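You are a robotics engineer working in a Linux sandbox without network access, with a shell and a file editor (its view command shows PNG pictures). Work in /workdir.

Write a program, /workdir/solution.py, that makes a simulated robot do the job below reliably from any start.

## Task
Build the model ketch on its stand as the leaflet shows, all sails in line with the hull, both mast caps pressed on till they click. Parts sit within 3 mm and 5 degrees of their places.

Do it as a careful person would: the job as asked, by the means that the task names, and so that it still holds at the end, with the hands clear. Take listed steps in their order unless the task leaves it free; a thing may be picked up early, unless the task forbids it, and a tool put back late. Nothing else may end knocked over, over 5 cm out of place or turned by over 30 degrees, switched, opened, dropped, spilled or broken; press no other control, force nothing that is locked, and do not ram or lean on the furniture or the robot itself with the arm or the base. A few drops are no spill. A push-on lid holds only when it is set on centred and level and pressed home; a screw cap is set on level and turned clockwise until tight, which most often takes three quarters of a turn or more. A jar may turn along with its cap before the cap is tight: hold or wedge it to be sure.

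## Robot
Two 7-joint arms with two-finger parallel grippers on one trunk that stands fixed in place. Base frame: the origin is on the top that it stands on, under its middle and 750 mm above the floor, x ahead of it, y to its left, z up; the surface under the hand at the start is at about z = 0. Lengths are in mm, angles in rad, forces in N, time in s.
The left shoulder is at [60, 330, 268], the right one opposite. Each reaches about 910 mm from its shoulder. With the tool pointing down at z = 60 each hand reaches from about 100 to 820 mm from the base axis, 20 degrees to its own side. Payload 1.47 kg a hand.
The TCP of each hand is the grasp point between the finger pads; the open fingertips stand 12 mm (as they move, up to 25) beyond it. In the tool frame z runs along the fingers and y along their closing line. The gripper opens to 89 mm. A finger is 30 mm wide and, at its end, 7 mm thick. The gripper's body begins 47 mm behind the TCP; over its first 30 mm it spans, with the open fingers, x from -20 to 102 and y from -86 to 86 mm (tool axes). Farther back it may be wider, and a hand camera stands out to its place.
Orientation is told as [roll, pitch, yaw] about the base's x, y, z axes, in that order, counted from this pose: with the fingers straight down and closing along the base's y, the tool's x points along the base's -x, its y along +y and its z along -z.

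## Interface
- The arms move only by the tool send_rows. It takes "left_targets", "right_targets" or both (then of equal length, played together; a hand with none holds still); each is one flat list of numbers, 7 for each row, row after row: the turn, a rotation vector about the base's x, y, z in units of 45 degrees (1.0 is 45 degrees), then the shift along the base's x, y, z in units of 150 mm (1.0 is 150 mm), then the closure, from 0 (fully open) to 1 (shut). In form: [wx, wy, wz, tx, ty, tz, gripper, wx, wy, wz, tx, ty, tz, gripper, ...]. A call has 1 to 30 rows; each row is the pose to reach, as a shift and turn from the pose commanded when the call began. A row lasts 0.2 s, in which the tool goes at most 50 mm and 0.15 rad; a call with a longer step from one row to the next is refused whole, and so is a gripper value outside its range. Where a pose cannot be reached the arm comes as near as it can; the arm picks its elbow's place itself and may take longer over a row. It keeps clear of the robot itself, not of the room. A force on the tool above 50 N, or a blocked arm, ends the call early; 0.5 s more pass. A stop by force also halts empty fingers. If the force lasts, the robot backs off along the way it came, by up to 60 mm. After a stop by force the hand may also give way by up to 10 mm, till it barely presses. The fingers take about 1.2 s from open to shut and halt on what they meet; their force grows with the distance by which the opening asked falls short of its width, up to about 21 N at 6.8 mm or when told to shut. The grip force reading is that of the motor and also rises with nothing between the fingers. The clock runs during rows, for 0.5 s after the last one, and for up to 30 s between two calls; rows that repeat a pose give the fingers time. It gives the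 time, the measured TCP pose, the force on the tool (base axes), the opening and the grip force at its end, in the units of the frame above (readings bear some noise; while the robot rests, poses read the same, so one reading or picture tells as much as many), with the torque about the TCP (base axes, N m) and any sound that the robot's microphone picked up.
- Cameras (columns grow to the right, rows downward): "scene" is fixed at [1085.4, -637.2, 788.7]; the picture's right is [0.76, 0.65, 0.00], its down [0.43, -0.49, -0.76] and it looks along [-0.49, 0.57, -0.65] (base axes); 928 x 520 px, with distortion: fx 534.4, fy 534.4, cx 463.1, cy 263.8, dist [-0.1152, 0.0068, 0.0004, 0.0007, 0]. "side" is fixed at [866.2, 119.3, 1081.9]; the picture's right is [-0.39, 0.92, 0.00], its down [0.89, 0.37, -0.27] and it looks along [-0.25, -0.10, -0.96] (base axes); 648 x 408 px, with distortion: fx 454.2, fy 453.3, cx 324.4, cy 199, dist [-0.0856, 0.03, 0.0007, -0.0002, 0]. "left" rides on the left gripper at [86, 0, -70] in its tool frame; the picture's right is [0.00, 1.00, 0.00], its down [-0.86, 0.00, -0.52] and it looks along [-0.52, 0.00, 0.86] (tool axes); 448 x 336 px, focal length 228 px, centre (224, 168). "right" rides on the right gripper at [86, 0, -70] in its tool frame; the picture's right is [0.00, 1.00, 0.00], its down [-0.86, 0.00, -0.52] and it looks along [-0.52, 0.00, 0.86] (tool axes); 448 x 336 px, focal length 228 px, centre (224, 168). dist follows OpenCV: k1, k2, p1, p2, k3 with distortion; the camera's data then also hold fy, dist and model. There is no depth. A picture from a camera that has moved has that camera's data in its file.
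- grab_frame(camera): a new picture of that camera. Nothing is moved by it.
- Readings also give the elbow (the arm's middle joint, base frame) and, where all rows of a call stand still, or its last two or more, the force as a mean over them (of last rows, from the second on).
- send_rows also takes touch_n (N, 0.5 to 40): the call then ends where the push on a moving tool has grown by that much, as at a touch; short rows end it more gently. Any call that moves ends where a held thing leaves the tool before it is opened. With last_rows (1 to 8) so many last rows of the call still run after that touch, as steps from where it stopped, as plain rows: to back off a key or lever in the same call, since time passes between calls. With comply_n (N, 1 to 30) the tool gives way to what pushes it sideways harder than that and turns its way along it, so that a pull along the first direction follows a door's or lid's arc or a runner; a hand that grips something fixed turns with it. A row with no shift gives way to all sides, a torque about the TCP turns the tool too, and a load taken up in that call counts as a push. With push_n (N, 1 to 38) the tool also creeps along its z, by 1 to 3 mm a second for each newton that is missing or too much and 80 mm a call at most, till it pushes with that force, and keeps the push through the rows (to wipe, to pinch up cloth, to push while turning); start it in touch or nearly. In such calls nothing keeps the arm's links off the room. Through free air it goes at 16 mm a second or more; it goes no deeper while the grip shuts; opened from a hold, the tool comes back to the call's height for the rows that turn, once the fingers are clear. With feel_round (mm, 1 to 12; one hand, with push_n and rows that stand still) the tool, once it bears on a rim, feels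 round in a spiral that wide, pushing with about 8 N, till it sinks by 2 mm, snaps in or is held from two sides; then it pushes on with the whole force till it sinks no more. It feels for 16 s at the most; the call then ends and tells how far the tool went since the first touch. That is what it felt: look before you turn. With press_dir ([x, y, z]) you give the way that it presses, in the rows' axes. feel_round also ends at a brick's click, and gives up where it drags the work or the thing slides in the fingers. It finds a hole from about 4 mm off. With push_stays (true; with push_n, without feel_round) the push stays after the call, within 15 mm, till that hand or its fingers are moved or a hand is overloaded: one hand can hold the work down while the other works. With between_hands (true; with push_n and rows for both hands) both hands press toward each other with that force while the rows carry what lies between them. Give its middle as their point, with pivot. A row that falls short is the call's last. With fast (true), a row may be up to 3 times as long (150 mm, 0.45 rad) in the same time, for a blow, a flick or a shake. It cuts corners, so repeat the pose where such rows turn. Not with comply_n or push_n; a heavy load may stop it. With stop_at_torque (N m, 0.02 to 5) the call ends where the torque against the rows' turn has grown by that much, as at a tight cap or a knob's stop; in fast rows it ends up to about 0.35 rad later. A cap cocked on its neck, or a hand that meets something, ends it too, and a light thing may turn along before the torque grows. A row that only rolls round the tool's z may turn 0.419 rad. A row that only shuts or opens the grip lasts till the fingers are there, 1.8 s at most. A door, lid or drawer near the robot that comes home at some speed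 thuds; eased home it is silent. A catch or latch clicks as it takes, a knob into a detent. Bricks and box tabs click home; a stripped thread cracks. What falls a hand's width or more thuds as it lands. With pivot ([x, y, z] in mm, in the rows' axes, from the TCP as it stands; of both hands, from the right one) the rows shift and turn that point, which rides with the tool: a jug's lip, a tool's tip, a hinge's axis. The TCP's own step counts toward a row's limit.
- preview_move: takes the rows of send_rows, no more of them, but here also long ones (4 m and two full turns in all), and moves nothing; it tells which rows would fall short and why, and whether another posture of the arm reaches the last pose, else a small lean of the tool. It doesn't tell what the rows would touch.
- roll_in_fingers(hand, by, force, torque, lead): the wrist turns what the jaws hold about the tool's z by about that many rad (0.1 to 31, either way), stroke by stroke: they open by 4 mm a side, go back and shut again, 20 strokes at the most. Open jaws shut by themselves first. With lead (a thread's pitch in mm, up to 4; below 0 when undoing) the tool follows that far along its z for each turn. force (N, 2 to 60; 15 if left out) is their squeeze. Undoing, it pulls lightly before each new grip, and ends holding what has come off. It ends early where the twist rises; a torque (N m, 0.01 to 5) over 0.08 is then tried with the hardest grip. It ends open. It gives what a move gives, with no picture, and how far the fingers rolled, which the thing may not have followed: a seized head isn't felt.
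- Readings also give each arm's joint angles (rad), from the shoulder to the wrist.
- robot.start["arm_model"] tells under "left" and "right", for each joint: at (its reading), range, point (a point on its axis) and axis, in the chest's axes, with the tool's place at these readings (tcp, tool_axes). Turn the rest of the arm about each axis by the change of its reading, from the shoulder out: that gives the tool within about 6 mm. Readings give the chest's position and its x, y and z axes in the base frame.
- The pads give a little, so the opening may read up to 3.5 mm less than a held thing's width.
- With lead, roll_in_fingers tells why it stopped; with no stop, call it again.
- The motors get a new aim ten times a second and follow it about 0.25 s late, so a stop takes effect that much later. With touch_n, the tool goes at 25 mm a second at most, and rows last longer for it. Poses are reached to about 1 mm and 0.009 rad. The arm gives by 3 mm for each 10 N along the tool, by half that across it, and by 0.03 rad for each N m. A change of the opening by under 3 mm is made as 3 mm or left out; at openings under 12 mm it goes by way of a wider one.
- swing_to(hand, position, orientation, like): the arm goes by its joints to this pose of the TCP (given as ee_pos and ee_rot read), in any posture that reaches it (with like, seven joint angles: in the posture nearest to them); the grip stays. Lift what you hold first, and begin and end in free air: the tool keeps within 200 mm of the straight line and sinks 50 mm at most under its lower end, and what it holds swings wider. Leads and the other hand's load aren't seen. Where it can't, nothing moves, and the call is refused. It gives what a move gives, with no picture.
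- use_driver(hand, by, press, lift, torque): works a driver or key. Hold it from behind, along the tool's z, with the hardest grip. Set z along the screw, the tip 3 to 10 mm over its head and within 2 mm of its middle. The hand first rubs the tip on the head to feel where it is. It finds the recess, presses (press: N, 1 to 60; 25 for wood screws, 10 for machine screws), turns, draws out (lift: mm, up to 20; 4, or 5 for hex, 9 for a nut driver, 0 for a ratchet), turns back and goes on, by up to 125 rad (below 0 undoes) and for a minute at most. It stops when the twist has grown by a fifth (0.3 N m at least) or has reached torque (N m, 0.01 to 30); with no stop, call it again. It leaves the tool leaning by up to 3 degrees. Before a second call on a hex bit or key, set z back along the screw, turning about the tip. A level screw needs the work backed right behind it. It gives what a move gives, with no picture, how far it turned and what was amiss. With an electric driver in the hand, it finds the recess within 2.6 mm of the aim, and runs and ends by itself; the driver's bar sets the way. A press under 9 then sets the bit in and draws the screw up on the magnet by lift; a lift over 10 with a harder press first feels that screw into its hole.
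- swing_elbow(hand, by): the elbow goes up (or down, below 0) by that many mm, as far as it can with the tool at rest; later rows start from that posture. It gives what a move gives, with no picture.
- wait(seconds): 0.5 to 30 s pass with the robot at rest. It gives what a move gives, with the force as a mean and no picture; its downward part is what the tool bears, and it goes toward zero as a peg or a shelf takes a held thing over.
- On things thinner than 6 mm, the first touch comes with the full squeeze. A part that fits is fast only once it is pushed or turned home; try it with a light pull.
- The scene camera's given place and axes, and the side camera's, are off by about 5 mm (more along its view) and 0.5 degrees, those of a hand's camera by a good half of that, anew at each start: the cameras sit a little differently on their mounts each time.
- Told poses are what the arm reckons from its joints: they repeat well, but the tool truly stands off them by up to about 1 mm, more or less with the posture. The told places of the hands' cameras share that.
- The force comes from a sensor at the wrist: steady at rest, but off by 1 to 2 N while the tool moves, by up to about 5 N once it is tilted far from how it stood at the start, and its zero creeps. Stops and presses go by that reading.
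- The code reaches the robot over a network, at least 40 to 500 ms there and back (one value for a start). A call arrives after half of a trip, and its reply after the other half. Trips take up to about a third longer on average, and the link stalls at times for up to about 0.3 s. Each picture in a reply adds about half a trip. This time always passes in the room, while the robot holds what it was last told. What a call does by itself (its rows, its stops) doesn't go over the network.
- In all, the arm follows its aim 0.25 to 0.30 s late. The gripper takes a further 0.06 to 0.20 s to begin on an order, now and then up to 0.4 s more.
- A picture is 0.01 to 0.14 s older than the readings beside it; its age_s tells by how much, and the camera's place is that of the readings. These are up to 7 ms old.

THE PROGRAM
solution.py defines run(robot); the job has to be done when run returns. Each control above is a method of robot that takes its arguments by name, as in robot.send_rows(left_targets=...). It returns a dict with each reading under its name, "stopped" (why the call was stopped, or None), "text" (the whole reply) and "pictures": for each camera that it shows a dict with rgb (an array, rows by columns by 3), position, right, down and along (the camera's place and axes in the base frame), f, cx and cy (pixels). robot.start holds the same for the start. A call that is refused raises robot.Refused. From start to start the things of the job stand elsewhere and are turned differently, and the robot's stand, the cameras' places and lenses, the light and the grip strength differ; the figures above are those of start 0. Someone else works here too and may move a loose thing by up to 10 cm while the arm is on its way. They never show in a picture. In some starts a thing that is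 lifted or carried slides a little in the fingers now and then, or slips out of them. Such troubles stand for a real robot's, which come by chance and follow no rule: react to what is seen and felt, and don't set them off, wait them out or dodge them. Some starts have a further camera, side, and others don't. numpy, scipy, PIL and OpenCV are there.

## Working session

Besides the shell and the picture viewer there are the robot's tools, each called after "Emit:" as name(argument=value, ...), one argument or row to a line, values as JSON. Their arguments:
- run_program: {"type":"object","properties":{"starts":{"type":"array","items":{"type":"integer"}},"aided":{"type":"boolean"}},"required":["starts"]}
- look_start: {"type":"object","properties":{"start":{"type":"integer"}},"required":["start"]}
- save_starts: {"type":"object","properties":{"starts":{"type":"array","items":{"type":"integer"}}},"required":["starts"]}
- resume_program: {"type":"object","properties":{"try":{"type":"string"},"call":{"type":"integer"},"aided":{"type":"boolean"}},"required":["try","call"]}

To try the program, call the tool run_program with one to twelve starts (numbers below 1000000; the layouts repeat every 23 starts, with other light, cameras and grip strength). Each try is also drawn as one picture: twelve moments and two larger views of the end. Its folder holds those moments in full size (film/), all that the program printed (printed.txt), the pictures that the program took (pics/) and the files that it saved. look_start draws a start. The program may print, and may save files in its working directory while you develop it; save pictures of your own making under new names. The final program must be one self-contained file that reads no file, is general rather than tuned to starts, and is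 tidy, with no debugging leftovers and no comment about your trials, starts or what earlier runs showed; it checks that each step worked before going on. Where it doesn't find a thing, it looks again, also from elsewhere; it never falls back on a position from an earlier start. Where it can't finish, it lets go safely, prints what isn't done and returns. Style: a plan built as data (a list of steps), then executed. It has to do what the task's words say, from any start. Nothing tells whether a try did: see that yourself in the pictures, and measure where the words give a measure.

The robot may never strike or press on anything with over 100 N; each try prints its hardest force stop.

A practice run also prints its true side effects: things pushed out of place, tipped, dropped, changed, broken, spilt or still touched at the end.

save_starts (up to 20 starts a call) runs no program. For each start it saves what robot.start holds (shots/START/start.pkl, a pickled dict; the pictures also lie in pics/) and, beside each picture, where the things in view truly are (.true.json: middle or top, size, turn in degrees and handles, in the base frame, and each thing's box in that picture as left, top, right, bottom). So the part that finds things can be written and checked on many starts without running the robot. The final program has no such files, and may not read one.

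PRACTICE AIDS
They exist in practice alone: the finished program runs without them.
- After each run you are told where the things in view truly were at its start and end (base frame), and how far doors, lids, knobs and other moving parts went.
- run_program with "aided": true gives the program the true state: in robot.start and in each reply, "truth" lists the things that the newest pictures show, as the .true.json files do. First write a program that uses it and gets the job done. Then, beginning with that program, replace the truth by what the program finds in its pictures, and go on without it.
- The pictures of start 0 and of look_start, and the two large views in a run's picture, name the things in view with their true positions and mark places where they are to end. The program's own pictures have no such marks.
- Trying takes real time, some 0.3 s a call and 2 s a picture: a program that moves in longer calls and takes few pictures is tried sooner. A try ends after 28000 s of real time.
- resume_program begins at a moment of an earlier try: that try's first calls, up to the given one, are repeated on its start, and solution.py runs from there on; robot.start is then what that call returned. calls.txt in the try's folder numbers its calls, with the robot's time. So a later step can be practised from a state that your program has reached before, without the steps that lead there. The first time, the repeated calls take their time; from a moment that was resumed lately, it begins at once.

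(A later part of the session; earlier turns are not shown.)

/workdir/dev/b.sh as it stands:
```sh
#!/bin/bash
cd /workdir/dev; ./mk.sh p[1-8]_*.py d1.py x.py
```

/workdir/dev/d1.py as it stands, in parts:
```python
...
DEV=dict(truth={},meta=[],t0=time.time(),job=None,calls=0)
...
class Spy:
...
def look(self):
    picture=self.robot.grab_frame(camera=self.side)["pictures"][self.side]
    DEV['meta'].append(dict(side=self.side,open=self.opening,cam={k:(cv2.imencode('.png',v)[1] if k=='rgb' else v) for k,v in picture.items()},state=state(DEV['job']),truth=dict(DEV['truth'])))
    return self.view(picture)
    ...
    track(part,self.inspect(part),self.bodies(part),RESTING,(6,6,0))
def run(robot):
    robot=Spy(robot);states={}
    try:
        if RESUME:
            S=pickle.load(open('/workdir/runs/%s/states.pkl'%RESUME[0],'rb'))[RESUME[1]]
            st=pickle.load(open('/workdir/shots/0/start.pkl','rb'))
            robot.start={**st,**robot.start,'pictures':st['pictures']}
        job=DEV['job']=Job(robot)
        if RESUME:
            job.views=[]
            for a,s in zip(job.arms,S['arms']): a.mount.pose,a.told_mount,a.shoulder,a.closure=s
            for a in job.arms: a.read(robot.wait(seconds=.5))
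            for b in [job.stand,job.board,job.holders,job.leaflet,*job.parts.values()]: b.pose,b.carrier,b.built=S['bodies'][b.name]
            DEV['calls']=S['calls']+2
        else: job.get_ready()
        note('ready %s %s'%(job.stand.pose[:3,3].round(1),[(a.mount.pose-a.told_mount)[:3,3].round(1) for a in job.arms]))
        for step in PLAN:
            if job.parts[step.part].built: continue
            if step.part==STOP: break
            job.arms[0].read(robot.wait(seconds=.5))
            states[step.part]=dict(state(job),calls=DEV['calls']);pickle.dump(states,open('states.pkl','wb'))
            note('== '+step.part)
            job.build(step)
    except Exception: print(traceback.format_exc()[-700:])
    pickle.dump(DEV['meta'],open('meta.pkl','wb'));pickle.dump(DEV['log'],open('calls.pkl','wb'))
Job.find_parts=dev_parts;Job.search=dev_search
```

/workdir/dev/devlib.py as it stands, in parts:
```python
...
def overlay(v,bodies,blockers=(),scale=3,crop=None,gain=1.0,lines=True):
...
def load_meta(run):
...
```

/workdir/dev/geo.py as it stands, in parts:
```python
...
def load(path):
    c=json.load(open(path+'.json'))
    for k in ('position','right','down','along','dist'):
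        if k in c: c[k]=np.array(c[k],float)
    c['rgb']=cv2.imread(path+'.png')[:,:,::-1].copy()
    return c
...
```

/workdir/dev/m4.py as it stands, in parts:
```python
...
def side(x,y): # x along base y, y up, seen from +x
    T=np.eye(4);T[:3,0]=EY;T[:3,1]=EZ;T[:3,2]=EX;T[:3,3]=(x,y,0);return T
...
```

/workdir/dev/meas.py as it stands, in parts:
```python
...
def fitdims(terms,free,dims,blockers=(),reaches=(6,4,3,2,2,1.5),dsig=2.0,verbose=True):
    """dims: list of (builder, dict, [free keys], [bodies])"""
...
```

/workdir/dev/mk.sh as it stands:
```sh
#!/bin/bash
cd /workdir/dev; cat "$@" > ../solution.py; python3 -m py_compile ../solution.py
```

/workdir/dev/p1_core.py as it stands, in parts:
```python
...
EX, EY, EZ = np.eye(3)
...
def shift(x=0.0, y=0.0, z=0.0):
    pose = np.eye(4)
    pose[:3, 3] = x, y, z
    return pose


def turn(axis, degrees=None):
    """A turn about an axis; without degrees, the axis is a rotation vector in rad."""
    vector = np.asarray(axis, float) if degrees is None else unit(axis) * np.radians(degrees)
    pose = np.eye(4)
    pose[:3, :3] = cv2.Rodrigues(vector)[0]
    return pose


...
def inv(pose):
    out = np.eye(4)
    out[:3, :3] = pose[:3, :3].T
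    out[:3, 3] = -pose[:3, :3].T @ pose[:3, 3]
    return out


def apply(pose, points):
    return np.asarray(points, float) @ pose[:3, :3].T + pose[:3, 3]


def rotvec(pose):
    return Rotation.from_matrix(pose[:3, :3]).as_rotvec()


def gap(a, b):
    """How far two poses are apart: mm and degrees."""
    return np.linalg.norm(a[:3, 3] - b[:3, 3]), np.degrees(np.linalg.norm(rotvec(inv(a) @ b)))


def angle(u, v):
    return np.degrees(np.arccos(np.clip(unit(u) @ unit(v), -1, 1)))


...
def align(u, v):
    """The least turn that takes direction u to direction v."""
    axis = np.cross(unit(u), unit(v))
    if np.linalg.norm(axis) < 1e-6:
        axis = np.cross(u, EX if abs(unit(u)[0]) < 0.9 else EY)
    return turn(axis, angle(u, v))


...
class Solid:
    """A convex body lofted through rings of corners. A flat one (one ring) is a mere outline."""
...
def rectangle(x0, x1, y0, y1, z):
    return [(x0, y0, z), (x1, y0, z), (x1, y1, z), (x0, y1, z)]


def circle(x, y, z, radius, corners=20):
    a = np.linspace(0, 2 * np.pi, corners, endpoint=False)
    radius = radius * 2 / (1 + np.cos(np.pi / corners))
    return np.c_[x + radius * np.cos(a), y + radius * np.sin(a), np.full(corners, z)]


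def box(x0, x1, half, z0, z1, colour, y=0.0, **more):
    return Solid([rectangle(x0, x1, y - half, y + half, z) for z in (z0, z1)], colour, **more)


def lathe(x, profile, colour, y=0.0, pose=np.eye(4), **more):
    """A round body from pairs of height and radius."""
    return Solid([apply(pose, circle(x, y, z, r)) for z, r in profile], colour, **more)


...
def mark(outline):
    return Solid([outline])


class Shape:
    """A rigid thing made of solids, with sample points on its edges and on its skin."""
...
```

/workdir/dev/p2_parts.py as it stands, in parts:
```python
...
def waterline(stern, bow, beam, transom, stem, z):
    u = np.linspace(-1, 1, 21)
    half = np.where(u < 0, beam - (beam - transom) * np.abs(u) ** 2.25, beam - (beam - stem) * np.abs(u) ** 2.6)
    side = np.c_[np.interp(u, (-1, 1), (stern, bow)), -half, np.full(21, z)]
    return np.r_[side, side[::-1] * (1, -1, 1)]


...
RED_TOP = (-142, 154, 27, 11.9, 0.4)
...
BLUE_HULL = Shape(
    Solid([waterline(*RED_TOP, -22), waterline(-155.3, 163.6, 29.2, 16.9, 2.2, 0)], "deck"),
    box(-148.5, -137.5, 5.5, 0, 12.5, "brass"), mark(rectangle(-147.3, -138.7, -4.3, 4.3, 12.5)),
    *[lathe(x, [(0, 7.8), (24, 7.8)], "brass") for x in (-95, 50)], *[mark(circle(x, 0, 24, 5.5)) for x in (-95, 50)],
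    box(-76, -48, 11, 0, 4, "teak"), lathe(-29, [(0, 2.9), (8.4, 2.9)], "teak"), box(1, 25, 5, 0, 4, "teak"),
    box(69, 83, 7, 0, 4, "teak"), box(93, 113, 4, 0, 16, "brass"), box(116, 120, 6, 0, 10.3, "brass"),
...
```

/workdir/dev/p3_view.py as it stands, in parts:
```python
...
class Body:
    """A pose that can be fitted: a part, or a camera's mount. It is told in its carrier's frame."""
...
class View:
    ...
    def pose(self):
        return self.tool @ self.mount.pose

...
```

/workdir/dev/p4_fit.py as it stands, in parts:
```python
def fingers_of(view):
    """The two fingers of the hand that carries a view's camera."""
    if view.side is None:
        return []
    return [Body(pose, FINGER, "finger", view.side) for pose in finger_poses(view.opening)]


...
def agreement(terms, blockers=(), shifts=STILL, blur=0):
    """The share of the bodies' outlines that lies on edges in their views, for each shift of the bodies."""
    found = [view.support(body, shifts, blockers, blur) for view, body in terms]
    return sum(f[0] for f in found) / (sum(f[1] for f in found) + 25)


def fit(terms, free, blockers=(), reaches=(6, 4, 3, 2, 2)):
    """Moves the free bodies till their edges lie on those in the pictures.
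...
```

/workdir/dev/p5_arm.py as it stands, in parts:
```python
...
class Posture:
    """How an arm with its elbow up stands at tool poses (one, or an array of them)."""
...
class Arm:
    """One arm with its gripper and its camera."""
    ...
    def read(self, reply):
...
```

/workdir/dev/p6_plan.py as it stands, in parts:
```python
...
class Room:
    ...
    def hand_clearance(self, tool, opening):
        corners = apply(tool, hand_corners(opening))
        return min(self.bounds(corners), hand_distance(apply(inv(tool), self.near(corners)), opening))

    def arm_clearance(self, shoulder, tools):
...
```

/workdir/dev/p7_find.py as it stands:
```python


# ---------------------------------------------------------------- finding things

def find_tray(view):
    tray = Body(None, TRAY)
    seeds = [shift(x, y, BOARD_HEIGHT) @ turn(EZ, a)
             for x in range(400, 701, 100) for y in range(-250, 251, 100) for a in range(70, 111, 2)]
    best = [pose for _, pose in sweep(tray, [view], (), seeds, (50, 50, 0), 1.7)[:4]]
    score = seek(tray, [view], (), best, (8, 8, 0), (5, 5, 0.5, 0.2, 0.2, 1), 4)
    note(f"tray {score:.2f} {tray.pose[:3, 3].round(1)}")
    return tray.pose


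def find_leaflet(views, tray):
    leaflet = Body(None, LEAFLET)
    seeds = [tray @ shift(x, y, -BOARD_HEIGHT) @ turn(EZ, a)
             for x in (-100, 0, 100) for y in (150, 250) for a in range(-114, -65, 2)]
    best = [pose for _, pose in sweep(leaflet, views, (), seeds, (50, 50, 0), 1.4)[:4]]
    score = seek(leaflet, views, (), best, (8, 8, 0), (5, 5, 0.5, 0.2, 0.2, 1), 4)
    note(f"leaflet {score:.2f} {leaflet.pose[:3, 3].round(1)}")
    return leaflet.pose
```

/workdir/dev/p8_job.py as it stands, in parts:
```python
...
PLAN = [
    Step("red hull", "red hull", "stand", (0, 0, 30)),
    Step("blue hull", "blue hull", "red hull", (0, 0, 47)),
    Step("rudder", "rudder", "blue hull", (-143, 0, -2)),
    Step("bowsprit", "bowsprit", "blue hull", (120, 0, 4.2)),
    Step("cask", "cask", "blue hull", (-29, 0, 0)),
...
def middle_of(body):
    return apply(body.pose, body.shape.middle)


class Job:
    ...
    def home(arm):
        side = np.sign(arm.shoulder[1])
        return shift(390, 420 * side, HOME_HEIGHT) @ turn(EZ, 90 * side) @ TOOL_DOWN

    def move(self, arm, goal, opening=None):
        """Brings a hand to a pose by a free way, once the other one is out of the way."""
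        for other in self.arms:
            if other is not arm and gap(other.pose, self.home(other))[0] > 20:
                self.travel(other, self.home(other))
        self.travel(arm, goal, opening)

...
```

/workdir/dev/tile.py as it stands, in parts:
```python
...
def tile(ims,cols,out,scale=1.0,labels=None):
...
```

View /workdir/v/a.png

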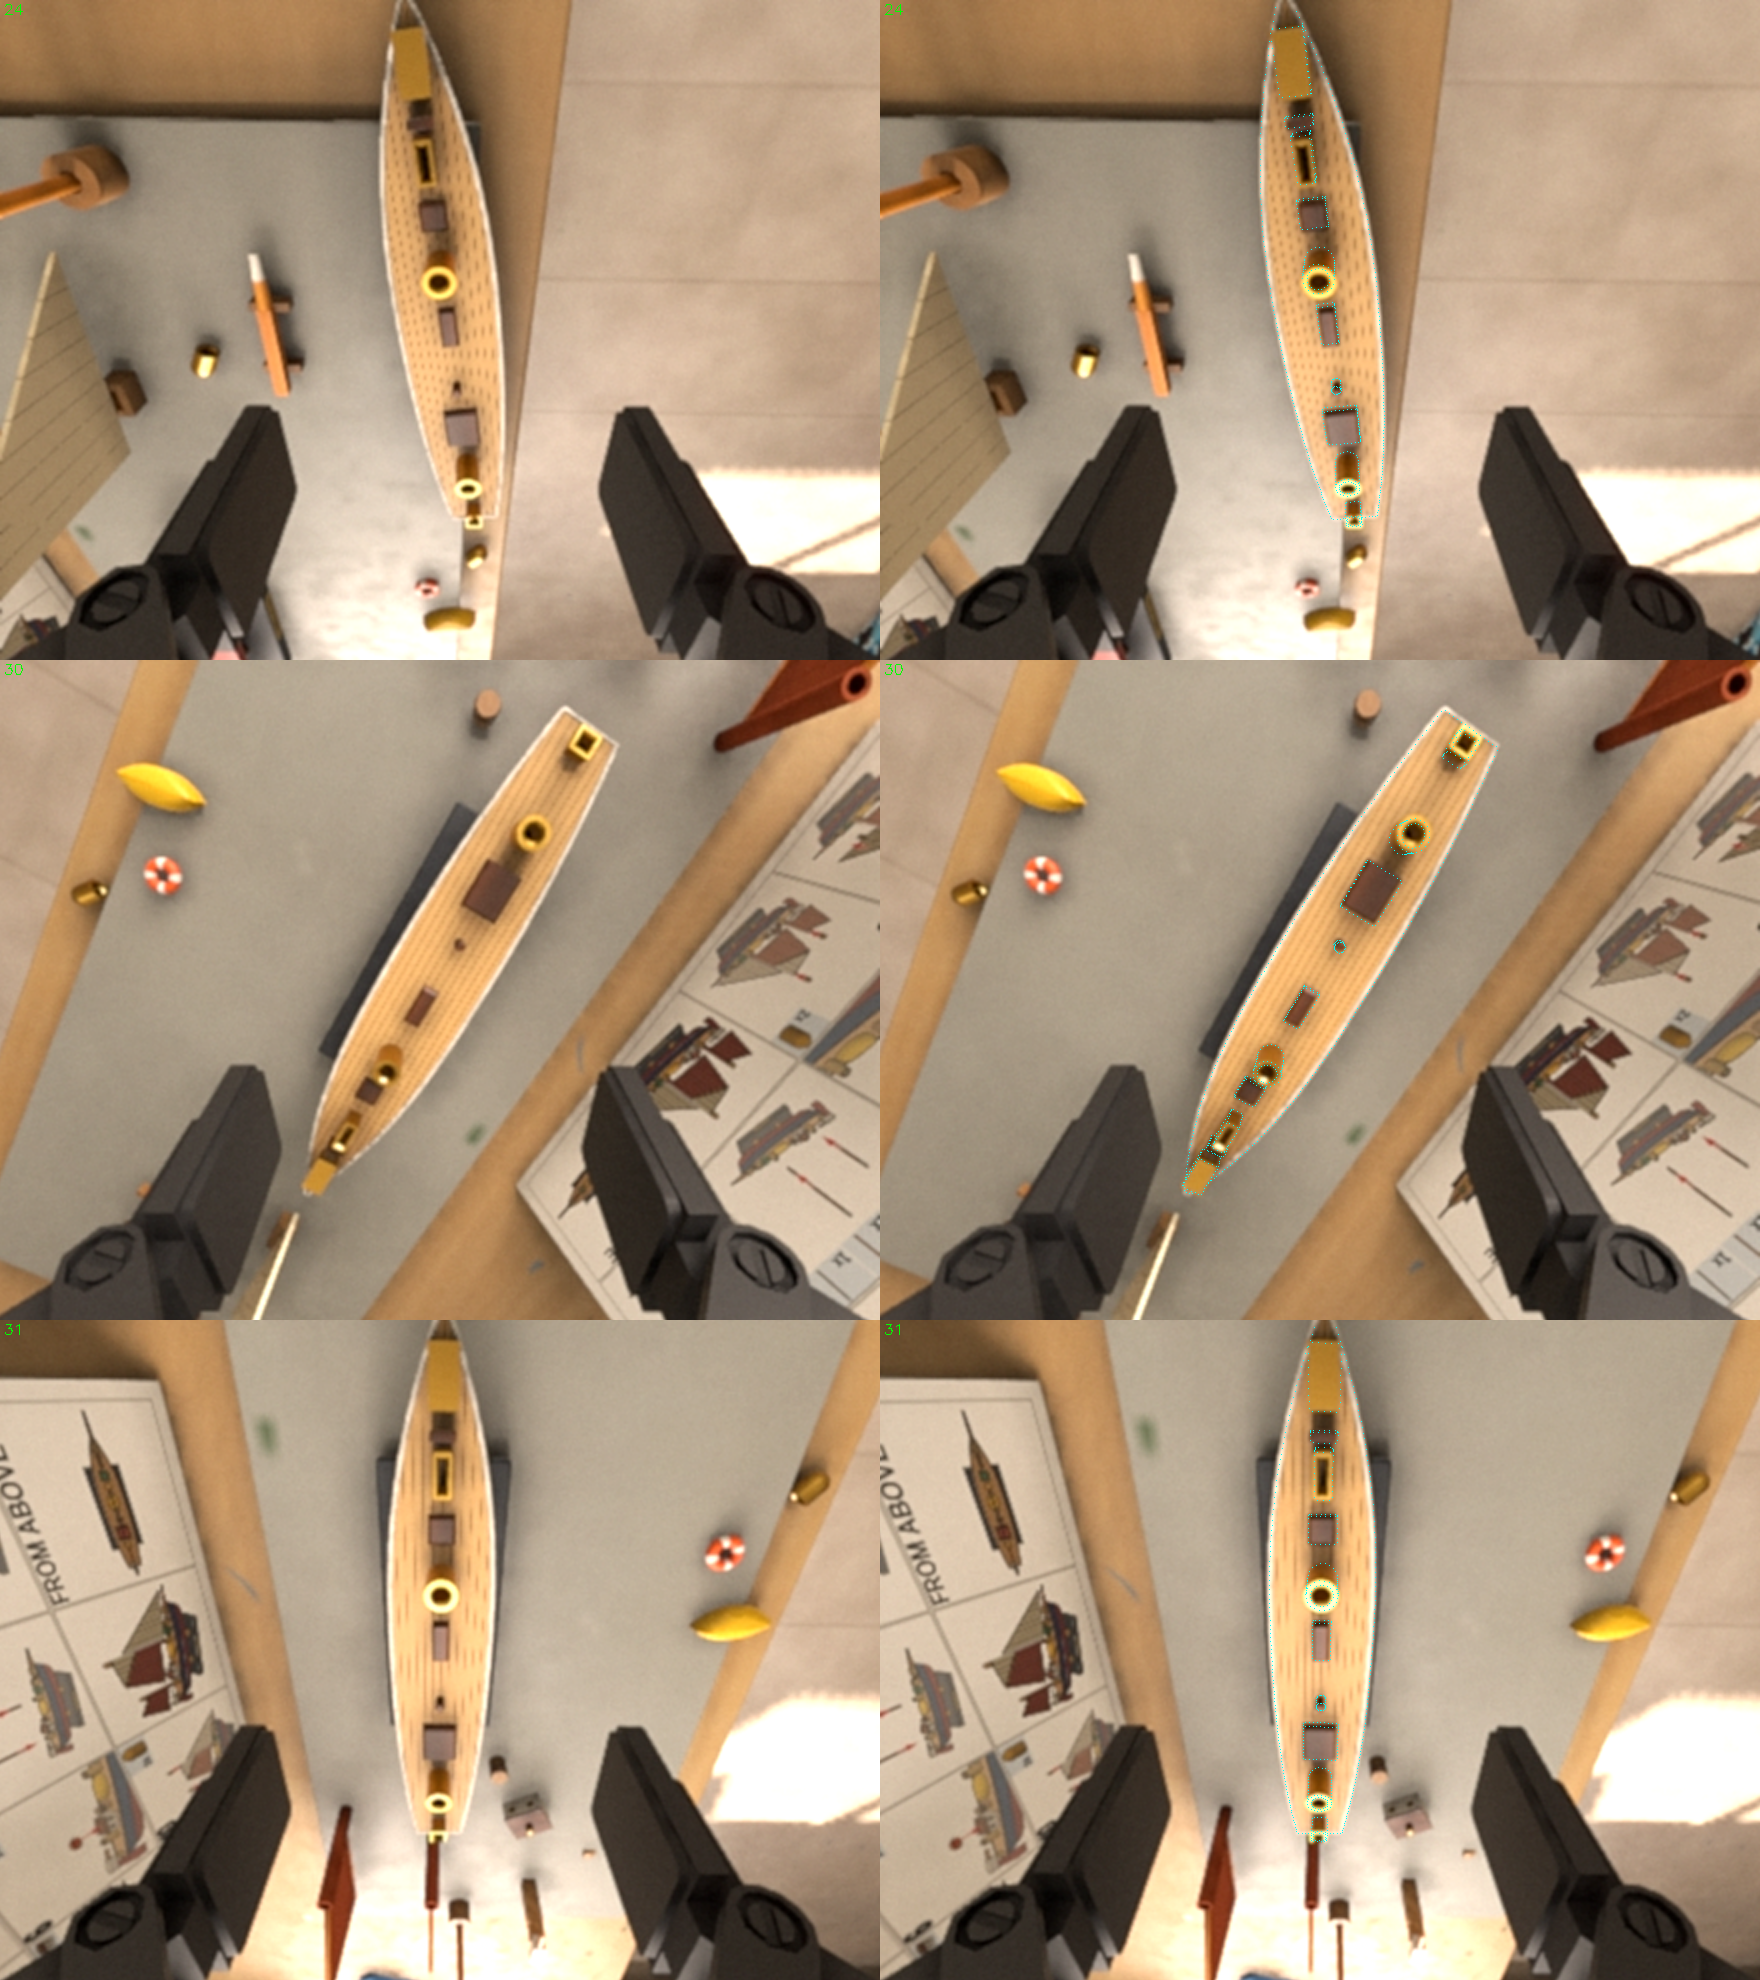

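```bash
cd /workdir/dev; python - <<'E'
s=open('d1.py').read()
s=s.replace("def run(robot):\n    robot=Spy(robot);states={}","""def shoot(job,target,az,el,dist,arms=None):
    d=-np.array([np.cos(np.radians(az))*np.cos(np.radians(el)),np.sin(np.radians(az))*np.cos(np.radians(el)),np.sin(np.radians(el))]);found=[]
    for arm in arms or job.arms:
        room=job.room(arm)
        for roll in range(0,360,15):
            cam=shift(*(np.asarray(target)-d*dist))@align(EZ,d)@turn(EZ,roll+1e-6);tool=cam@inv(arm.mount.pose)
            c=float(Posture(arm.shoulder,tool).strain)
            if c<12 and room.hand_clearance(tool,88.8)>=8 and room.arm_clearance(arm.shoulder,tool[None])>10:
                found.append((c+3*(gap(arm.pose,job.home(arm))[0]<20)+gap(arm.pose,tool)[1]/90+(angle(tool[:3,2],-EZ)/40)**2,arm,tool))
    if not found: print('no shot',az,el,dist);return
    _,arm,tool=min(found,key=first)
    try: job.move(arm,tool,88.8);job.look(arm)
    except Setback as e: print('shot failed',az,el,e)
_send=Arm.send
def send(self,poses,**o):
    before=self.pose;r=_send(self,poses,**o);DEV.setdefault('sends',[]).append((self.side,before,poses[-1],self.pose,len(poses),o,r));return r
Arm.send=send
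EXTRA=None
def run(robot):
    robot=Spy(robot);states={}""")
s=s.replace("        for step in PLAN:\n            if job.parts[step.part].built","        if EXTRA: EXTRA(job)\n        for step in PLAN:\n            if job.parts[step.part].built")
s=s.replace("pickle.dump(DEV['log'],open('calls.pkl','wb'))","pickle.dump(DEV['log'],open('calls.pkl','wb'));pickle.dump(DEV.get('sends'),open('sends.pkl','wb'))")
open('d1.py','w').write(s)
import pickle
S=pickle.load(open('../runs/015_start20/states.pkl','rb'));print({k:v['calls'] for k,v in S.items()})
E
cat > x.py <<'E'
RESUME=('015_start20','rudder');STOP='rudder'
def EXTRA(job):
    H=job.parts['blue hull'].pose
    for x in (-130,-50,50,125):
        for az,el in ((0,80),(0,45),(180,50),(-45,50),(45,50),(90 if x>0 else -90,40)): shoot(job,apply(H,(x,0,5)),az,el,150)
    for n in ('rudder','cabin','cask','short mast','small sail','large sail','lifebuoy','dinghy','hatch','bowsprit','foresail','topsail','long mast'):
        p=job.parts[n];print(n,len(DEV['meta']))
        for az,el in ((0,85),(10,45),(120,45),(-110,45)): shoot(job,middle_of(p),az,el,135+.6*p.shape.radius)
E
./b.sh
```

```text
{'red hull': 59, 'blue hull': 87, 'rudder': 138, 'bowsprit': 182}
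```

Emit:
resume_program(
  try="015_start20",
  call=138,
  aided=true,
)

```text
start 20: the program ran to its end; ended at 723 s after 323 calls; force stops 0; side effects: none; picture: runs/016_start20/film.png
truly, at the start (base frame, mm): red lower hull middle [675.0, -280.0, 28.0], turned 90.0 degrees; blue upper hull middle [706.0, 261.0, 34.0], turned 97.0 degrees; rudder middle [600.0, -402.0, 49.0], turned 90.0 degrees; bowsprit middle [600.0, 259.0, 25.0], turned -88.0 degrees; deck cabin middle [584.0, -279.0, 25.0], turned -152.0 degrees; lifebuoy middle [689.0, -22.0, 15.0], turned -144.0 degrees; water cask middle [552.0, -219.0, 21.0], turned -170.0 degrees; dinghy middle [710.0, -74.0, 19.0], turned 11.0 degrees; fore hatch middle [555.0, 132.0, 18.0], turned -103.0 degrees; long mast middle [525.0, 345.0, 109.0], turned 90.0 degrees; short mast middle [525.0, -445.0, 71.0], turned 90.0 degrees; large sail middle [410.0, -346.0, 75.0], turned 90.0 degrees; topsail middle [410.0, 306.0, 42.0], turned 90.0 degrees; small sail middle [495.0, -349.0, 63.0], turned 90.0 degrees; foresail middle [490.0, 238.0, 84.0], turned 90.0 degrees; mast cap middle [734.0, 19.0, 8.0], turned 56.0 degrees
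truly, at the end (base frame, mm): red lower hull middle [500.0, -59.0, 58.0], turned 90.0 degrees; blue upper hull middle [500.0, -59.0, 88.0], turned 90.0 degrees; rudder middle [600.0, -402.0, 49.0], turned 90.0 degrees; bowsprit middle [600.0, 260.0, 25.0], turned -30.0 degrees; deck cabin middle [584.0, -279.0, 25.0], turned -152.0 degrees; lifebuoy middle [689.0, -22.0, 15.0], turned -144.0 degrees; water cask middle [552.0, -219.0, 21.0], turned -170.0 degrees; dinghy middle [710.0, -74.0, 19.0], turned 11.0 degrees; fore hatch middle [555.0, 132.0, 18.0], turned -103.0 degrees; long mast middle [525.0, 345.0, 109.0], turned 90.0 degrees; short mast middle [525.0, -445.0, 71.0], turned 90.0 degrees; large sail middle [410.0, -346.0, 75.0], turned 90.0 degrees; topsail middle [410.0, 306.0, 42.0], turned 90.0 degrees; small sail middle [495.0, -349.0, 62.0], turned 90.0 degrees; foresail middle [490.0, 239.0, 84.0], turned 90.0 degrees; mast cap middle [734.0, 19.0, 8.0], turned 56.0 degrees
[68 c140 v0] ready [499.4 -64.4  11.6] [array([-2. ,  1.5, -3.4]), array([ 0.9,  2.1, -1.8])]
   elbow left 26 [ 0.52  0.76  0.44  1.18 -0.08  1.18  0.6 ]
   elbow left 31 [ 0.48  0.88  0.34  1.    0.29  1.35 -0.01]
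   elbow left 29 [ 0.62  0.67  0.3   1.42 -0.15  0.9  -1.5 ]
   elbow right 30 [ 0.18 -0.49 -0.34  2.15 -0.16  1.46 -1.67]
   elbow right 26 [ 0.36  0.64  0.45  1.31 -0.3   1.56  1.32]
   elbow right 27 [ 0.34  0.59  0.39  1.38 -0.15  1.49  0.94]
   elbow right 28 [ 0.28  0.5   0.43  1.62 -0.2   1.24 -0.03]
   elbow right 26 [ 0.16  0.4   0.55  1.8  -0.28  1.05 -0.97]
   elbow right 26 [ 0.05  0.29  0.63  2.   -0.36  0.81 -2.24]
   elbow right 28 [ 0.31  0.44  0.44  1.76 -0.16  0.91 -1.07]
rudder 24
   elbow right 26 [ 0.05  0.51 -0.41  1.61  0.49  1.28  1.67]
cabin 28
   elbow right 29 [ 0.56  0.76 -0.3   1.48 -0.23  1.31  2.21]
cask 32
   elbow right 30 [-0.36  0.62  0.39  1.67  0.25  1.24 -1.82]
   elbow right 27 [-0.3   0.63  0.32  1.64  0.29  1.29 -2.2 ]
no shot 120 45 142.51675676201984
no shot -110 45 142.51675676201984
short mast 34
small sail 38
large sail 42
lifebuoy 46
no shot 10 45 142.18422486481177
   elbow right 27 [ 0.36  0.76  0.3   1.44 -0.78  0.89  0.62]
   elbow right 29 [ 0.32  0.72  0.28  1.51 -0.72  0.79 -0.34]
dinghy 49
no shot 10 45 151.6417547151735
hatch 52
no shot 120 45 145.15791317151314
no shot -110 45 145.15791317151314
bowsprit 54
   elbow left 34 [ 0.72  0.48 -0.42  1.91 -0.07  0.86  1.1 ]
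   elbow left 29 [ 0.78  0.46 -0.47  2.   -0.44  0.76  1.7 ]
no shot 120 45 163.44242078304868
foresail 57
topsail 61
no shot 10 45 168.18964009161328
long mast 64
```

```bash
cd /workdir/dev; python - <<'E'
from devlib import *
S=pickle.load(open('../runs/016_start20/sends.pkl','rb'))
E=np.array([np.r_[(r[3]-r[2])[:3,3],np.degrees(rotvec(r[3]@inv(r[2])))] for r in S]);print(len(E),E.std(0),np.abs(E).max(0),E.mean(0))
L,V=load_meta('016');print(len(V))
h=Body(L[0]['state']['bodies']['blue hull'][0],BLUE_HULL,'blue hull')
fit([(v,h) for v in V[:24]],{h:(2,2,2,1,1,1)});print(h.pose)
ims=[]
for k in (0,1,2,3,4,5,18,19,20,21,22,23):
    im=overlay(V[k],[h],fingers_of(V[k]),3,None,1.2);ims.append(im[3*105:3*235,3*149:3*299])
tile(ims,4,'../v/a.png')
E
```

```text
235 [0.48 0.5  0.48 0.18 0.19 0.19] [1.51 1.78 1.4  0.5  0.57 0.5 ] [ 0.  0. -0. -0.  0. -0.]
68
[[ -0.    -1.     0.   499.62]
 [  1.    -0.     0.   -65.46]
 [ -0.     0.     1.    88.18]
 [  0.     0.     0.     1.  ]]
```

View /workdir/v/a.png

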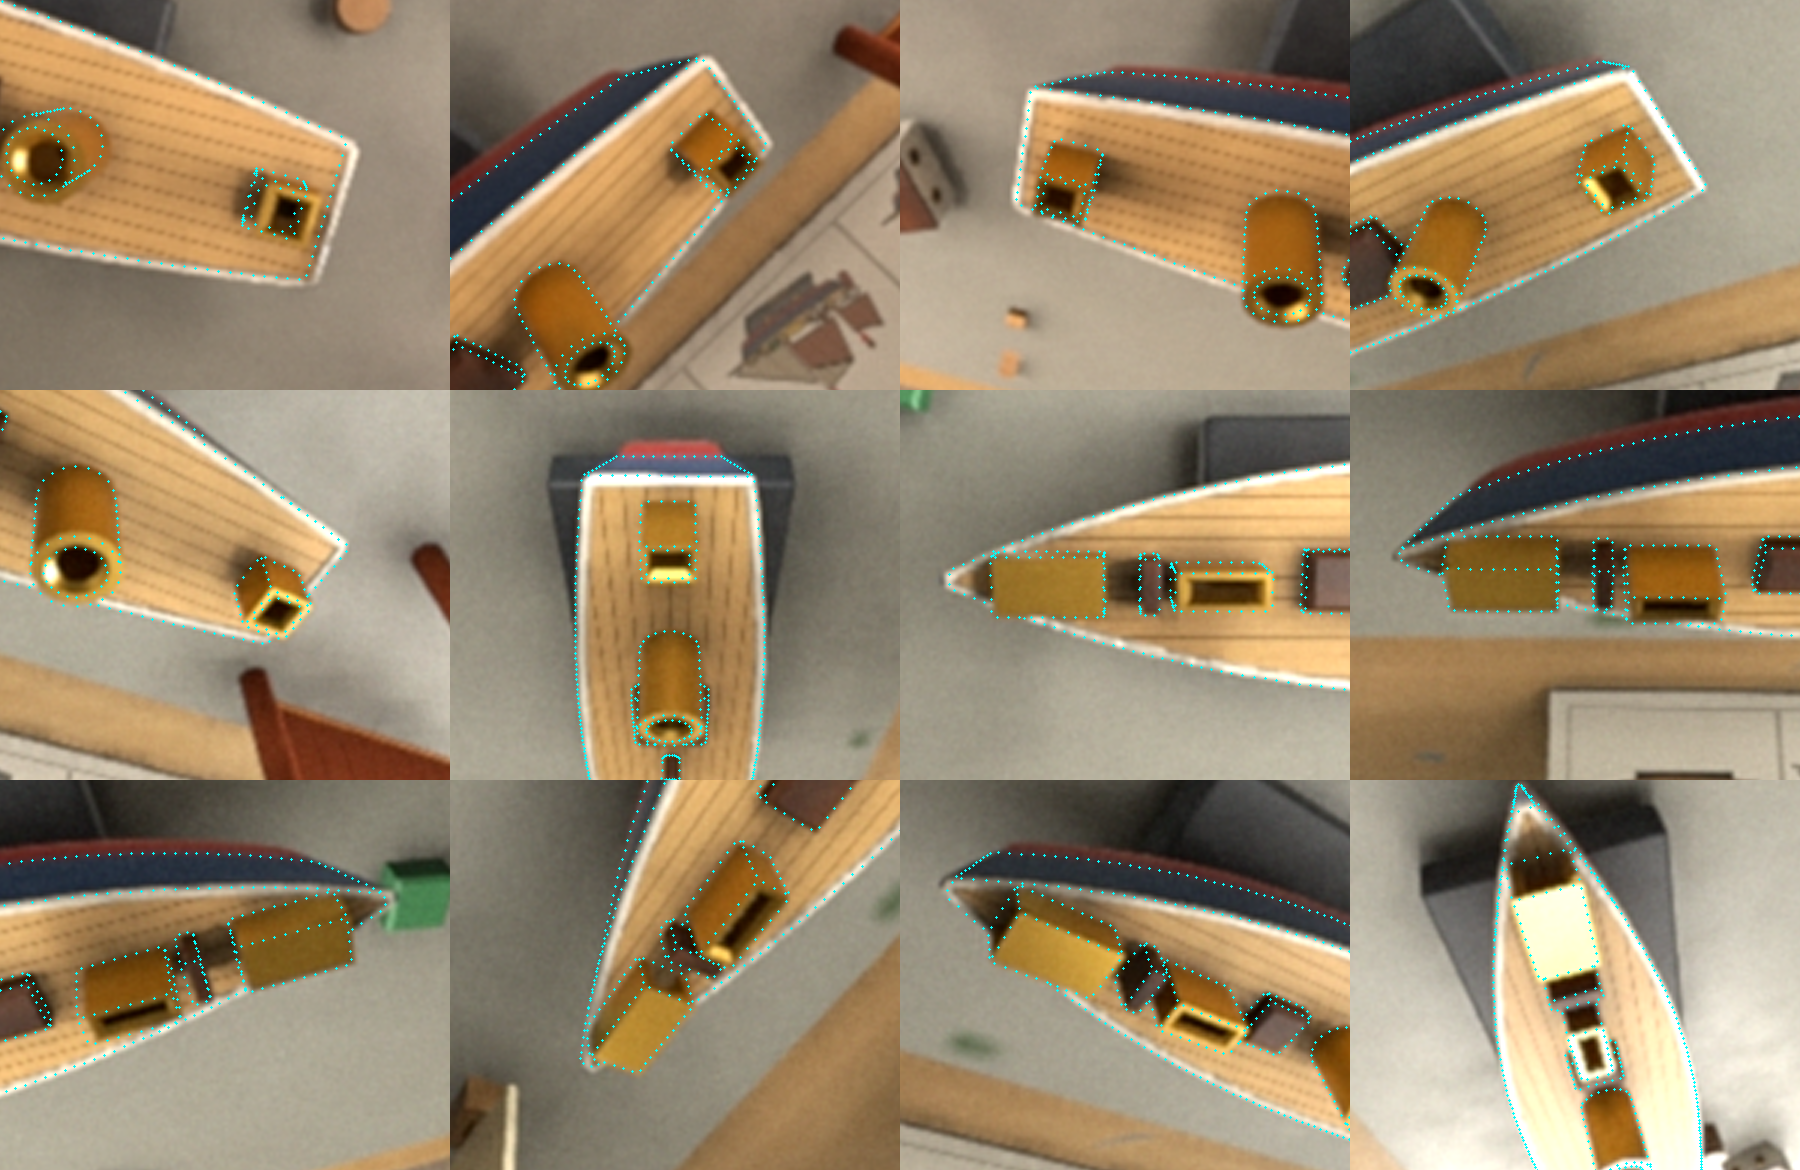

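```bash
cd /workdir/dev; cat > m11.py <<'E'
from meas import *
L,V=load_meta('016')
B={n:p for n,(p,c,*_) in L[0]['state']['bodies'].items()}
def mk_blue(d):
    return Shape(Solid([waterline(*RED_TOP, -22), waterline(d['st'], d['bow'], d['beam'], d['tr'], d['stem'], 0)], "deck"),
    box(d['rx']-d['rw'], d['rx']+d['rw'], d['rw'], 0, d['rh'], "brass"), mark(rectangle(d['rx']-d['ri'], d['rx']+d['ri'], -d['ri'], d['ri'], d['rh']-d['rd'])),
    *[lathe(x, [(0, d['mr']), (d['mh'], d['mr'])], "brass") for x in (d['m1'], d['m2'])], *[mark(circle(x, 0, d['mh']-d['md'], d['mi'])) for x in (d['m1'], d['m2'])],
    box(d['c0'], d['c1'], d['cw'], 0, d['bh'], "teak"), lathe(d['kx'], [(0, d['kr']), (d['kh'], d['kr'])], "teak"), box(d['d0'], d['d1'], d['dw'], 0, d['bh'], "teak"),
    box(d['h0'], d['h1'], d['hw'], 0, d['bh'], "teak"), box(d['f0'], d['f1'], d['fw'], 0, d['fh'], "brass"), box(d['s0'], d['s1'], d['sw'], 0, d['sh'], "brass"),
    box(d['t0'], d['t1'], d['tw'], 0, d['th'], "brass"), spacing=1.5)
D=dict(st=-155.3,bow=163.6,beam=29.2,tr=16.9,stem=2.2,rx=-143,rw=5.5,rh=12.5,ri=3.5,rd=1.5,mr=7.8,mh=24,m1=-95,m2=50,md=2,mi=4.5,c0=-76,c1=-48,cw=11,bh=4,kx=-29,kr=2.9,kh=8.4,d0=1,d1=25,dw=5,h0=69,h1=83,hw=7,f0=93,f1=113,fw=4,fh=16,s0=116,s1=120,sw=6,sh=10.3,t0=128,t1=152,tw=6.5,th=10.4)
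h=Body(shift(499.6,-65.4,88.1)@turn(EZ,90),mk_blue(D),'blue hull');vs=V[:24]
m0=[v.mount.pose.copy() for v in vs]
for v in vs: fit([(v,h)],{v.mount:(1,1,1,.3,.3,.3)},(),(5,4,3,2,2))
for k,v in enumerate(vs):
    c=apply(v.tool@m0[k],[0,0,150.]);c2=apply(v.pose,[0,0,150.]);print(k,v.side[0],(c2-c),'tilt %.0f'%angle(v.tool[:3,2],-EZ),'%.2f'%agreement([(v,h)])[0])
fitdims([(v,h) for v in vs],{v.mount:(1,1,1,.3,.3,.3) for v in vs},[(mk_blue,D,[k for k in D if k not in('m2',)],[h])],reaches=(2,2,2,1.5,1.5),verbose=False)
print({k:round(x,1) for k,x in D.items()})
ims=[]
for k in (0,1,2,3,4,5,18,19,20,21,22,23):
    im=overlay(V[k],[h],fingers_of(V[k]),3,None,1.2);ims.append(im[3*105:3*235,3*149:3*299])
tile(ims,4,'../v/a.png')
E
python m11.py
```

```text
0 l [-0.19  2.8  -3.77] tilt 21 0.73
1 l [-1.9   1.24 -2.66] tilt 30 0.67
2 l [-0.39 -0.4  -0.36] tilt 12 0.63
3 r [ 0.01  0.07 -0.26] tilt 13 0.58
4 r [-0.49  0.2   0.25] tilt 12 0.69
5 r [ 0.15 -0.24  0.17] tilt 19 0.57
6 r [ 0.85 -0.06  0.67] tilt 30 0.72
7 r [0.13 0.04 0.08] tilt 17 0.68
8 r [-0.38 -0.81  0.4 ] tilt 9 0.69
9 r [ 0.61 -0.33  0.71] tilt 13 0.64
10 r [-0.35  0.49  0.31] tilt 12 0.69
11 r [ 0.2  -0.83  0.24] tilt 19 0.67
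12 r [0.87 0.01 0.95] tilt 30 0.66
13 r [0.45 0.12 0.37] tilt 17 0.67
14 r [ 0.08 -1.19  0.36] tilt 9 0.66
15 r [ 0.79 -0.26  0.48] tilt 12 0.64
16 r [0.   0.58 0.45] tilt 13 0.60
17 r [-0.2   0.65  0.37] tilt 21 0.61
18 r [ 0.04  0.33 -0.12] tilt 21 0.63
19 r [0.51 0.28 0.57] tilt 14 0.65
20 r [ 0.17 -0.97  0.29] tilt 13 0.64
21 r [ 1.14 -0.33  0.48] tilt 12 0.63
22 r [-0.11 -0.06 -0.1 ] tilt 12 0.56
23 r [-0.03 -0.99 -0.67] tilt 21 0.50
{'st': -155.3, 'bow': 163.6, 'beam': 29.3, 'tr': 17.0, 'stem': 2.6, 'rx': -142.9, 'rw': 5.5, 'rh': 12.4, 'ri': 3.5, 'rd': 1.5, 'mr': 7.8, 'mh': 23.8, 'm1': -94.9, 'm2': 50, 'md': 2.0, 'mi': 4.5, 'c0': -75.9, 'c1': -48.0, 'cw': 10.8, 'bh': 3.9, 'kx': -29.0, 'kr': 2.8, 'kh': 8.4, 'd0': 1.1, 'd1': 25.0, 'dw': 4.9, 'h0': 68.9, 'h1': 83.0, 'hw': 6.9, 'f0': 93.5, 'f1': 112.6, 'fw': 4.1, 'fh': 15.3, 's0': 115.9, 's1': 119.7, 'sw': 5.8, 'sh': 10.4, 't0': 127.8, 't1': 151.9, 'tw': 6.5, 'th': 10.3}
```

View /workdir/v/a.png

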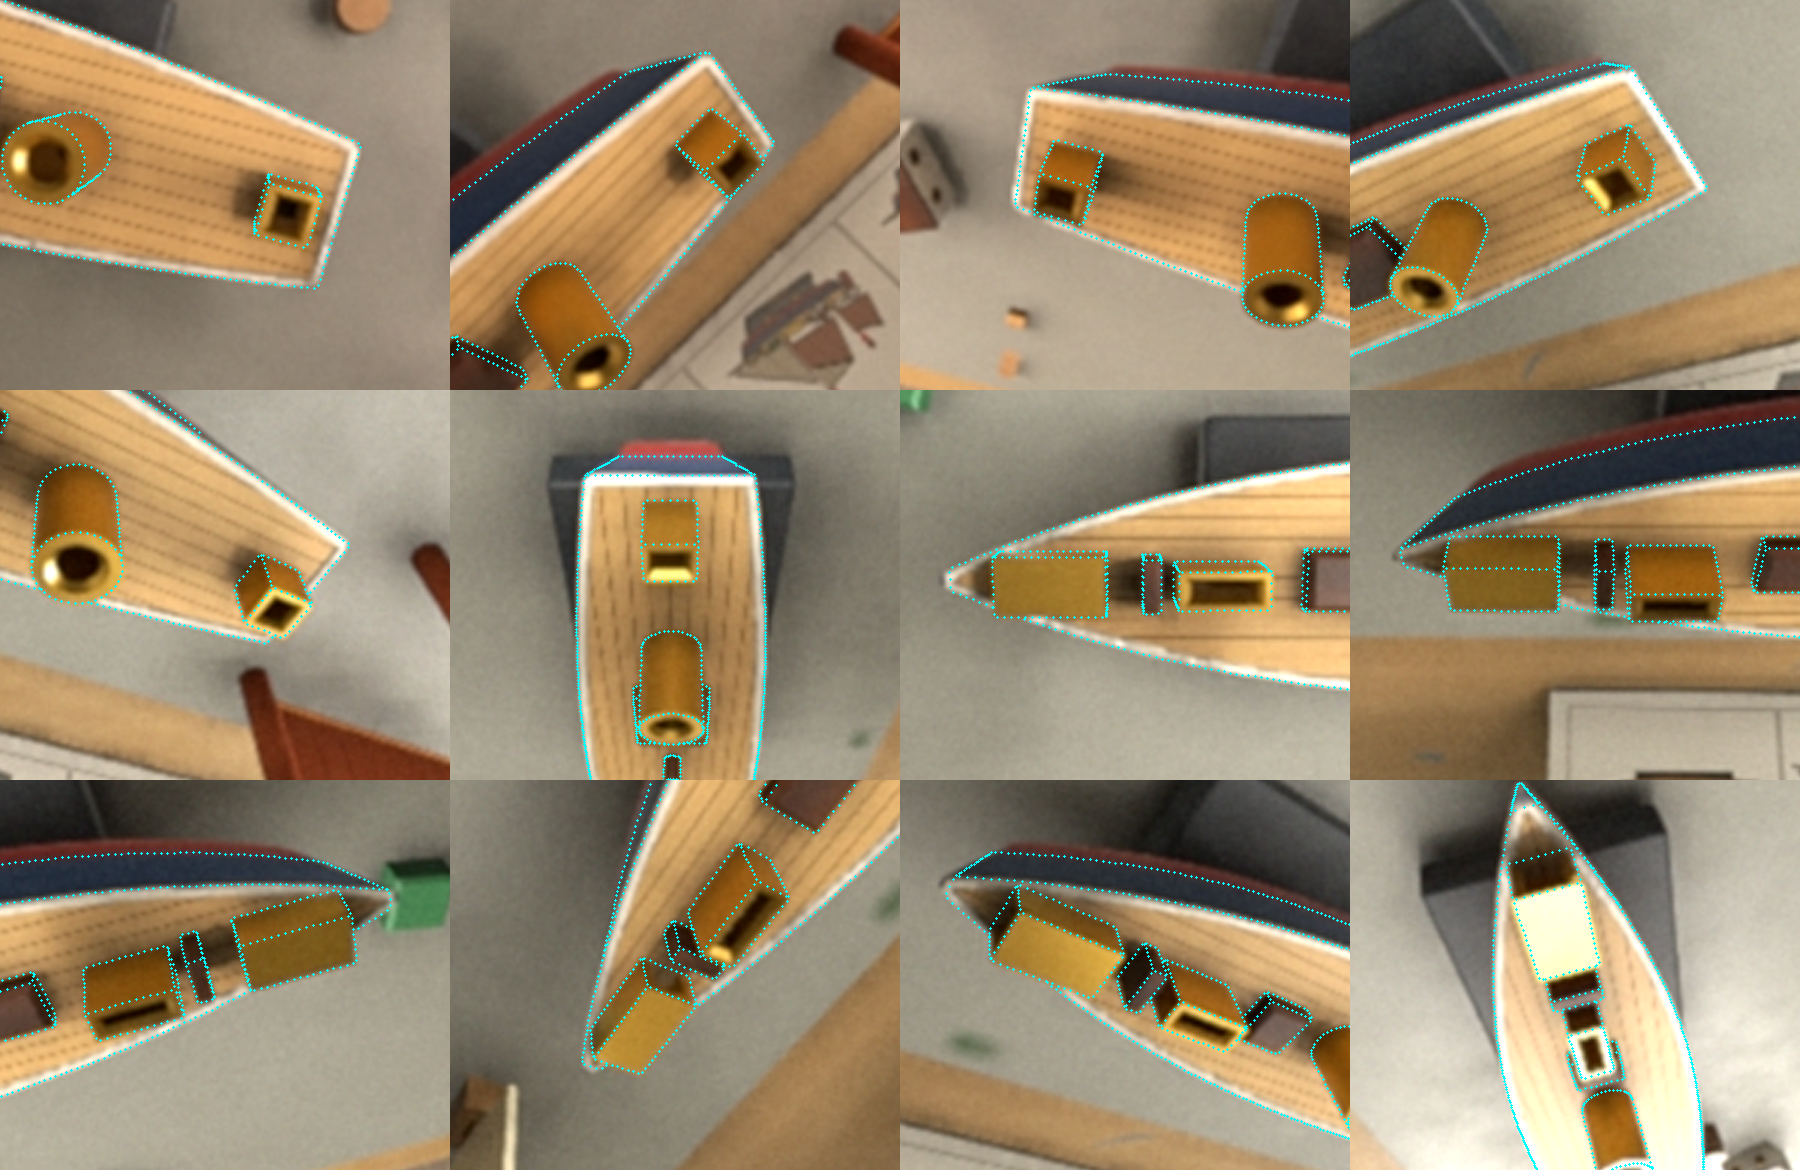

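```bash
cd /workdir/dev; cat > m12.py <<'E'
from meas import *
L,V=load_meta('016')
B={n:p for n,(p,c,*_) in L[0]['state']['bodies'].items()}
h=Body(shift(499.6,-65.4,88.1)@turn(EZ,90),BLUE_HULL,'blue hull')
m=Body(V[3].mount.pose.copy());vs=[v for v in V if v.side=='right']
for v in vs: v.mount=m
m0=m.pose.copy()
fit([(v,h) for v in vs[:21]],{m:(3,3,3,.5,.5,.5),h:(1,1,.3,.1,.1,.3)},(),(3,2,2));print((m.pose-m0)[:3,3],np.degrees(rotvec(m.pose@inv(m0))),h.pose[:3,3])
v=vs[0];v.rgb=np.median([x.rgb for x in vs],0).astype(np.uint8)
a=overlay(v,fingers_of(v),(),6,None,2.0,False)[6*190:,6*60:6*170];b=overlay(v,fingers_of(v),(),6,None,2.0)[6*190:,6*60:6*170]
c=overlay(v,fingers_of(v),(),6,None,2.0)[6*190:,6*280:6*380]
tile([a,b,c],3,'../v/a.png',.9)
E
python m12.py
```

```text
[-0.74 -0.61 -1.29] [-0.09  0.39  0.08] [499.55 -65.02  88.38]
```

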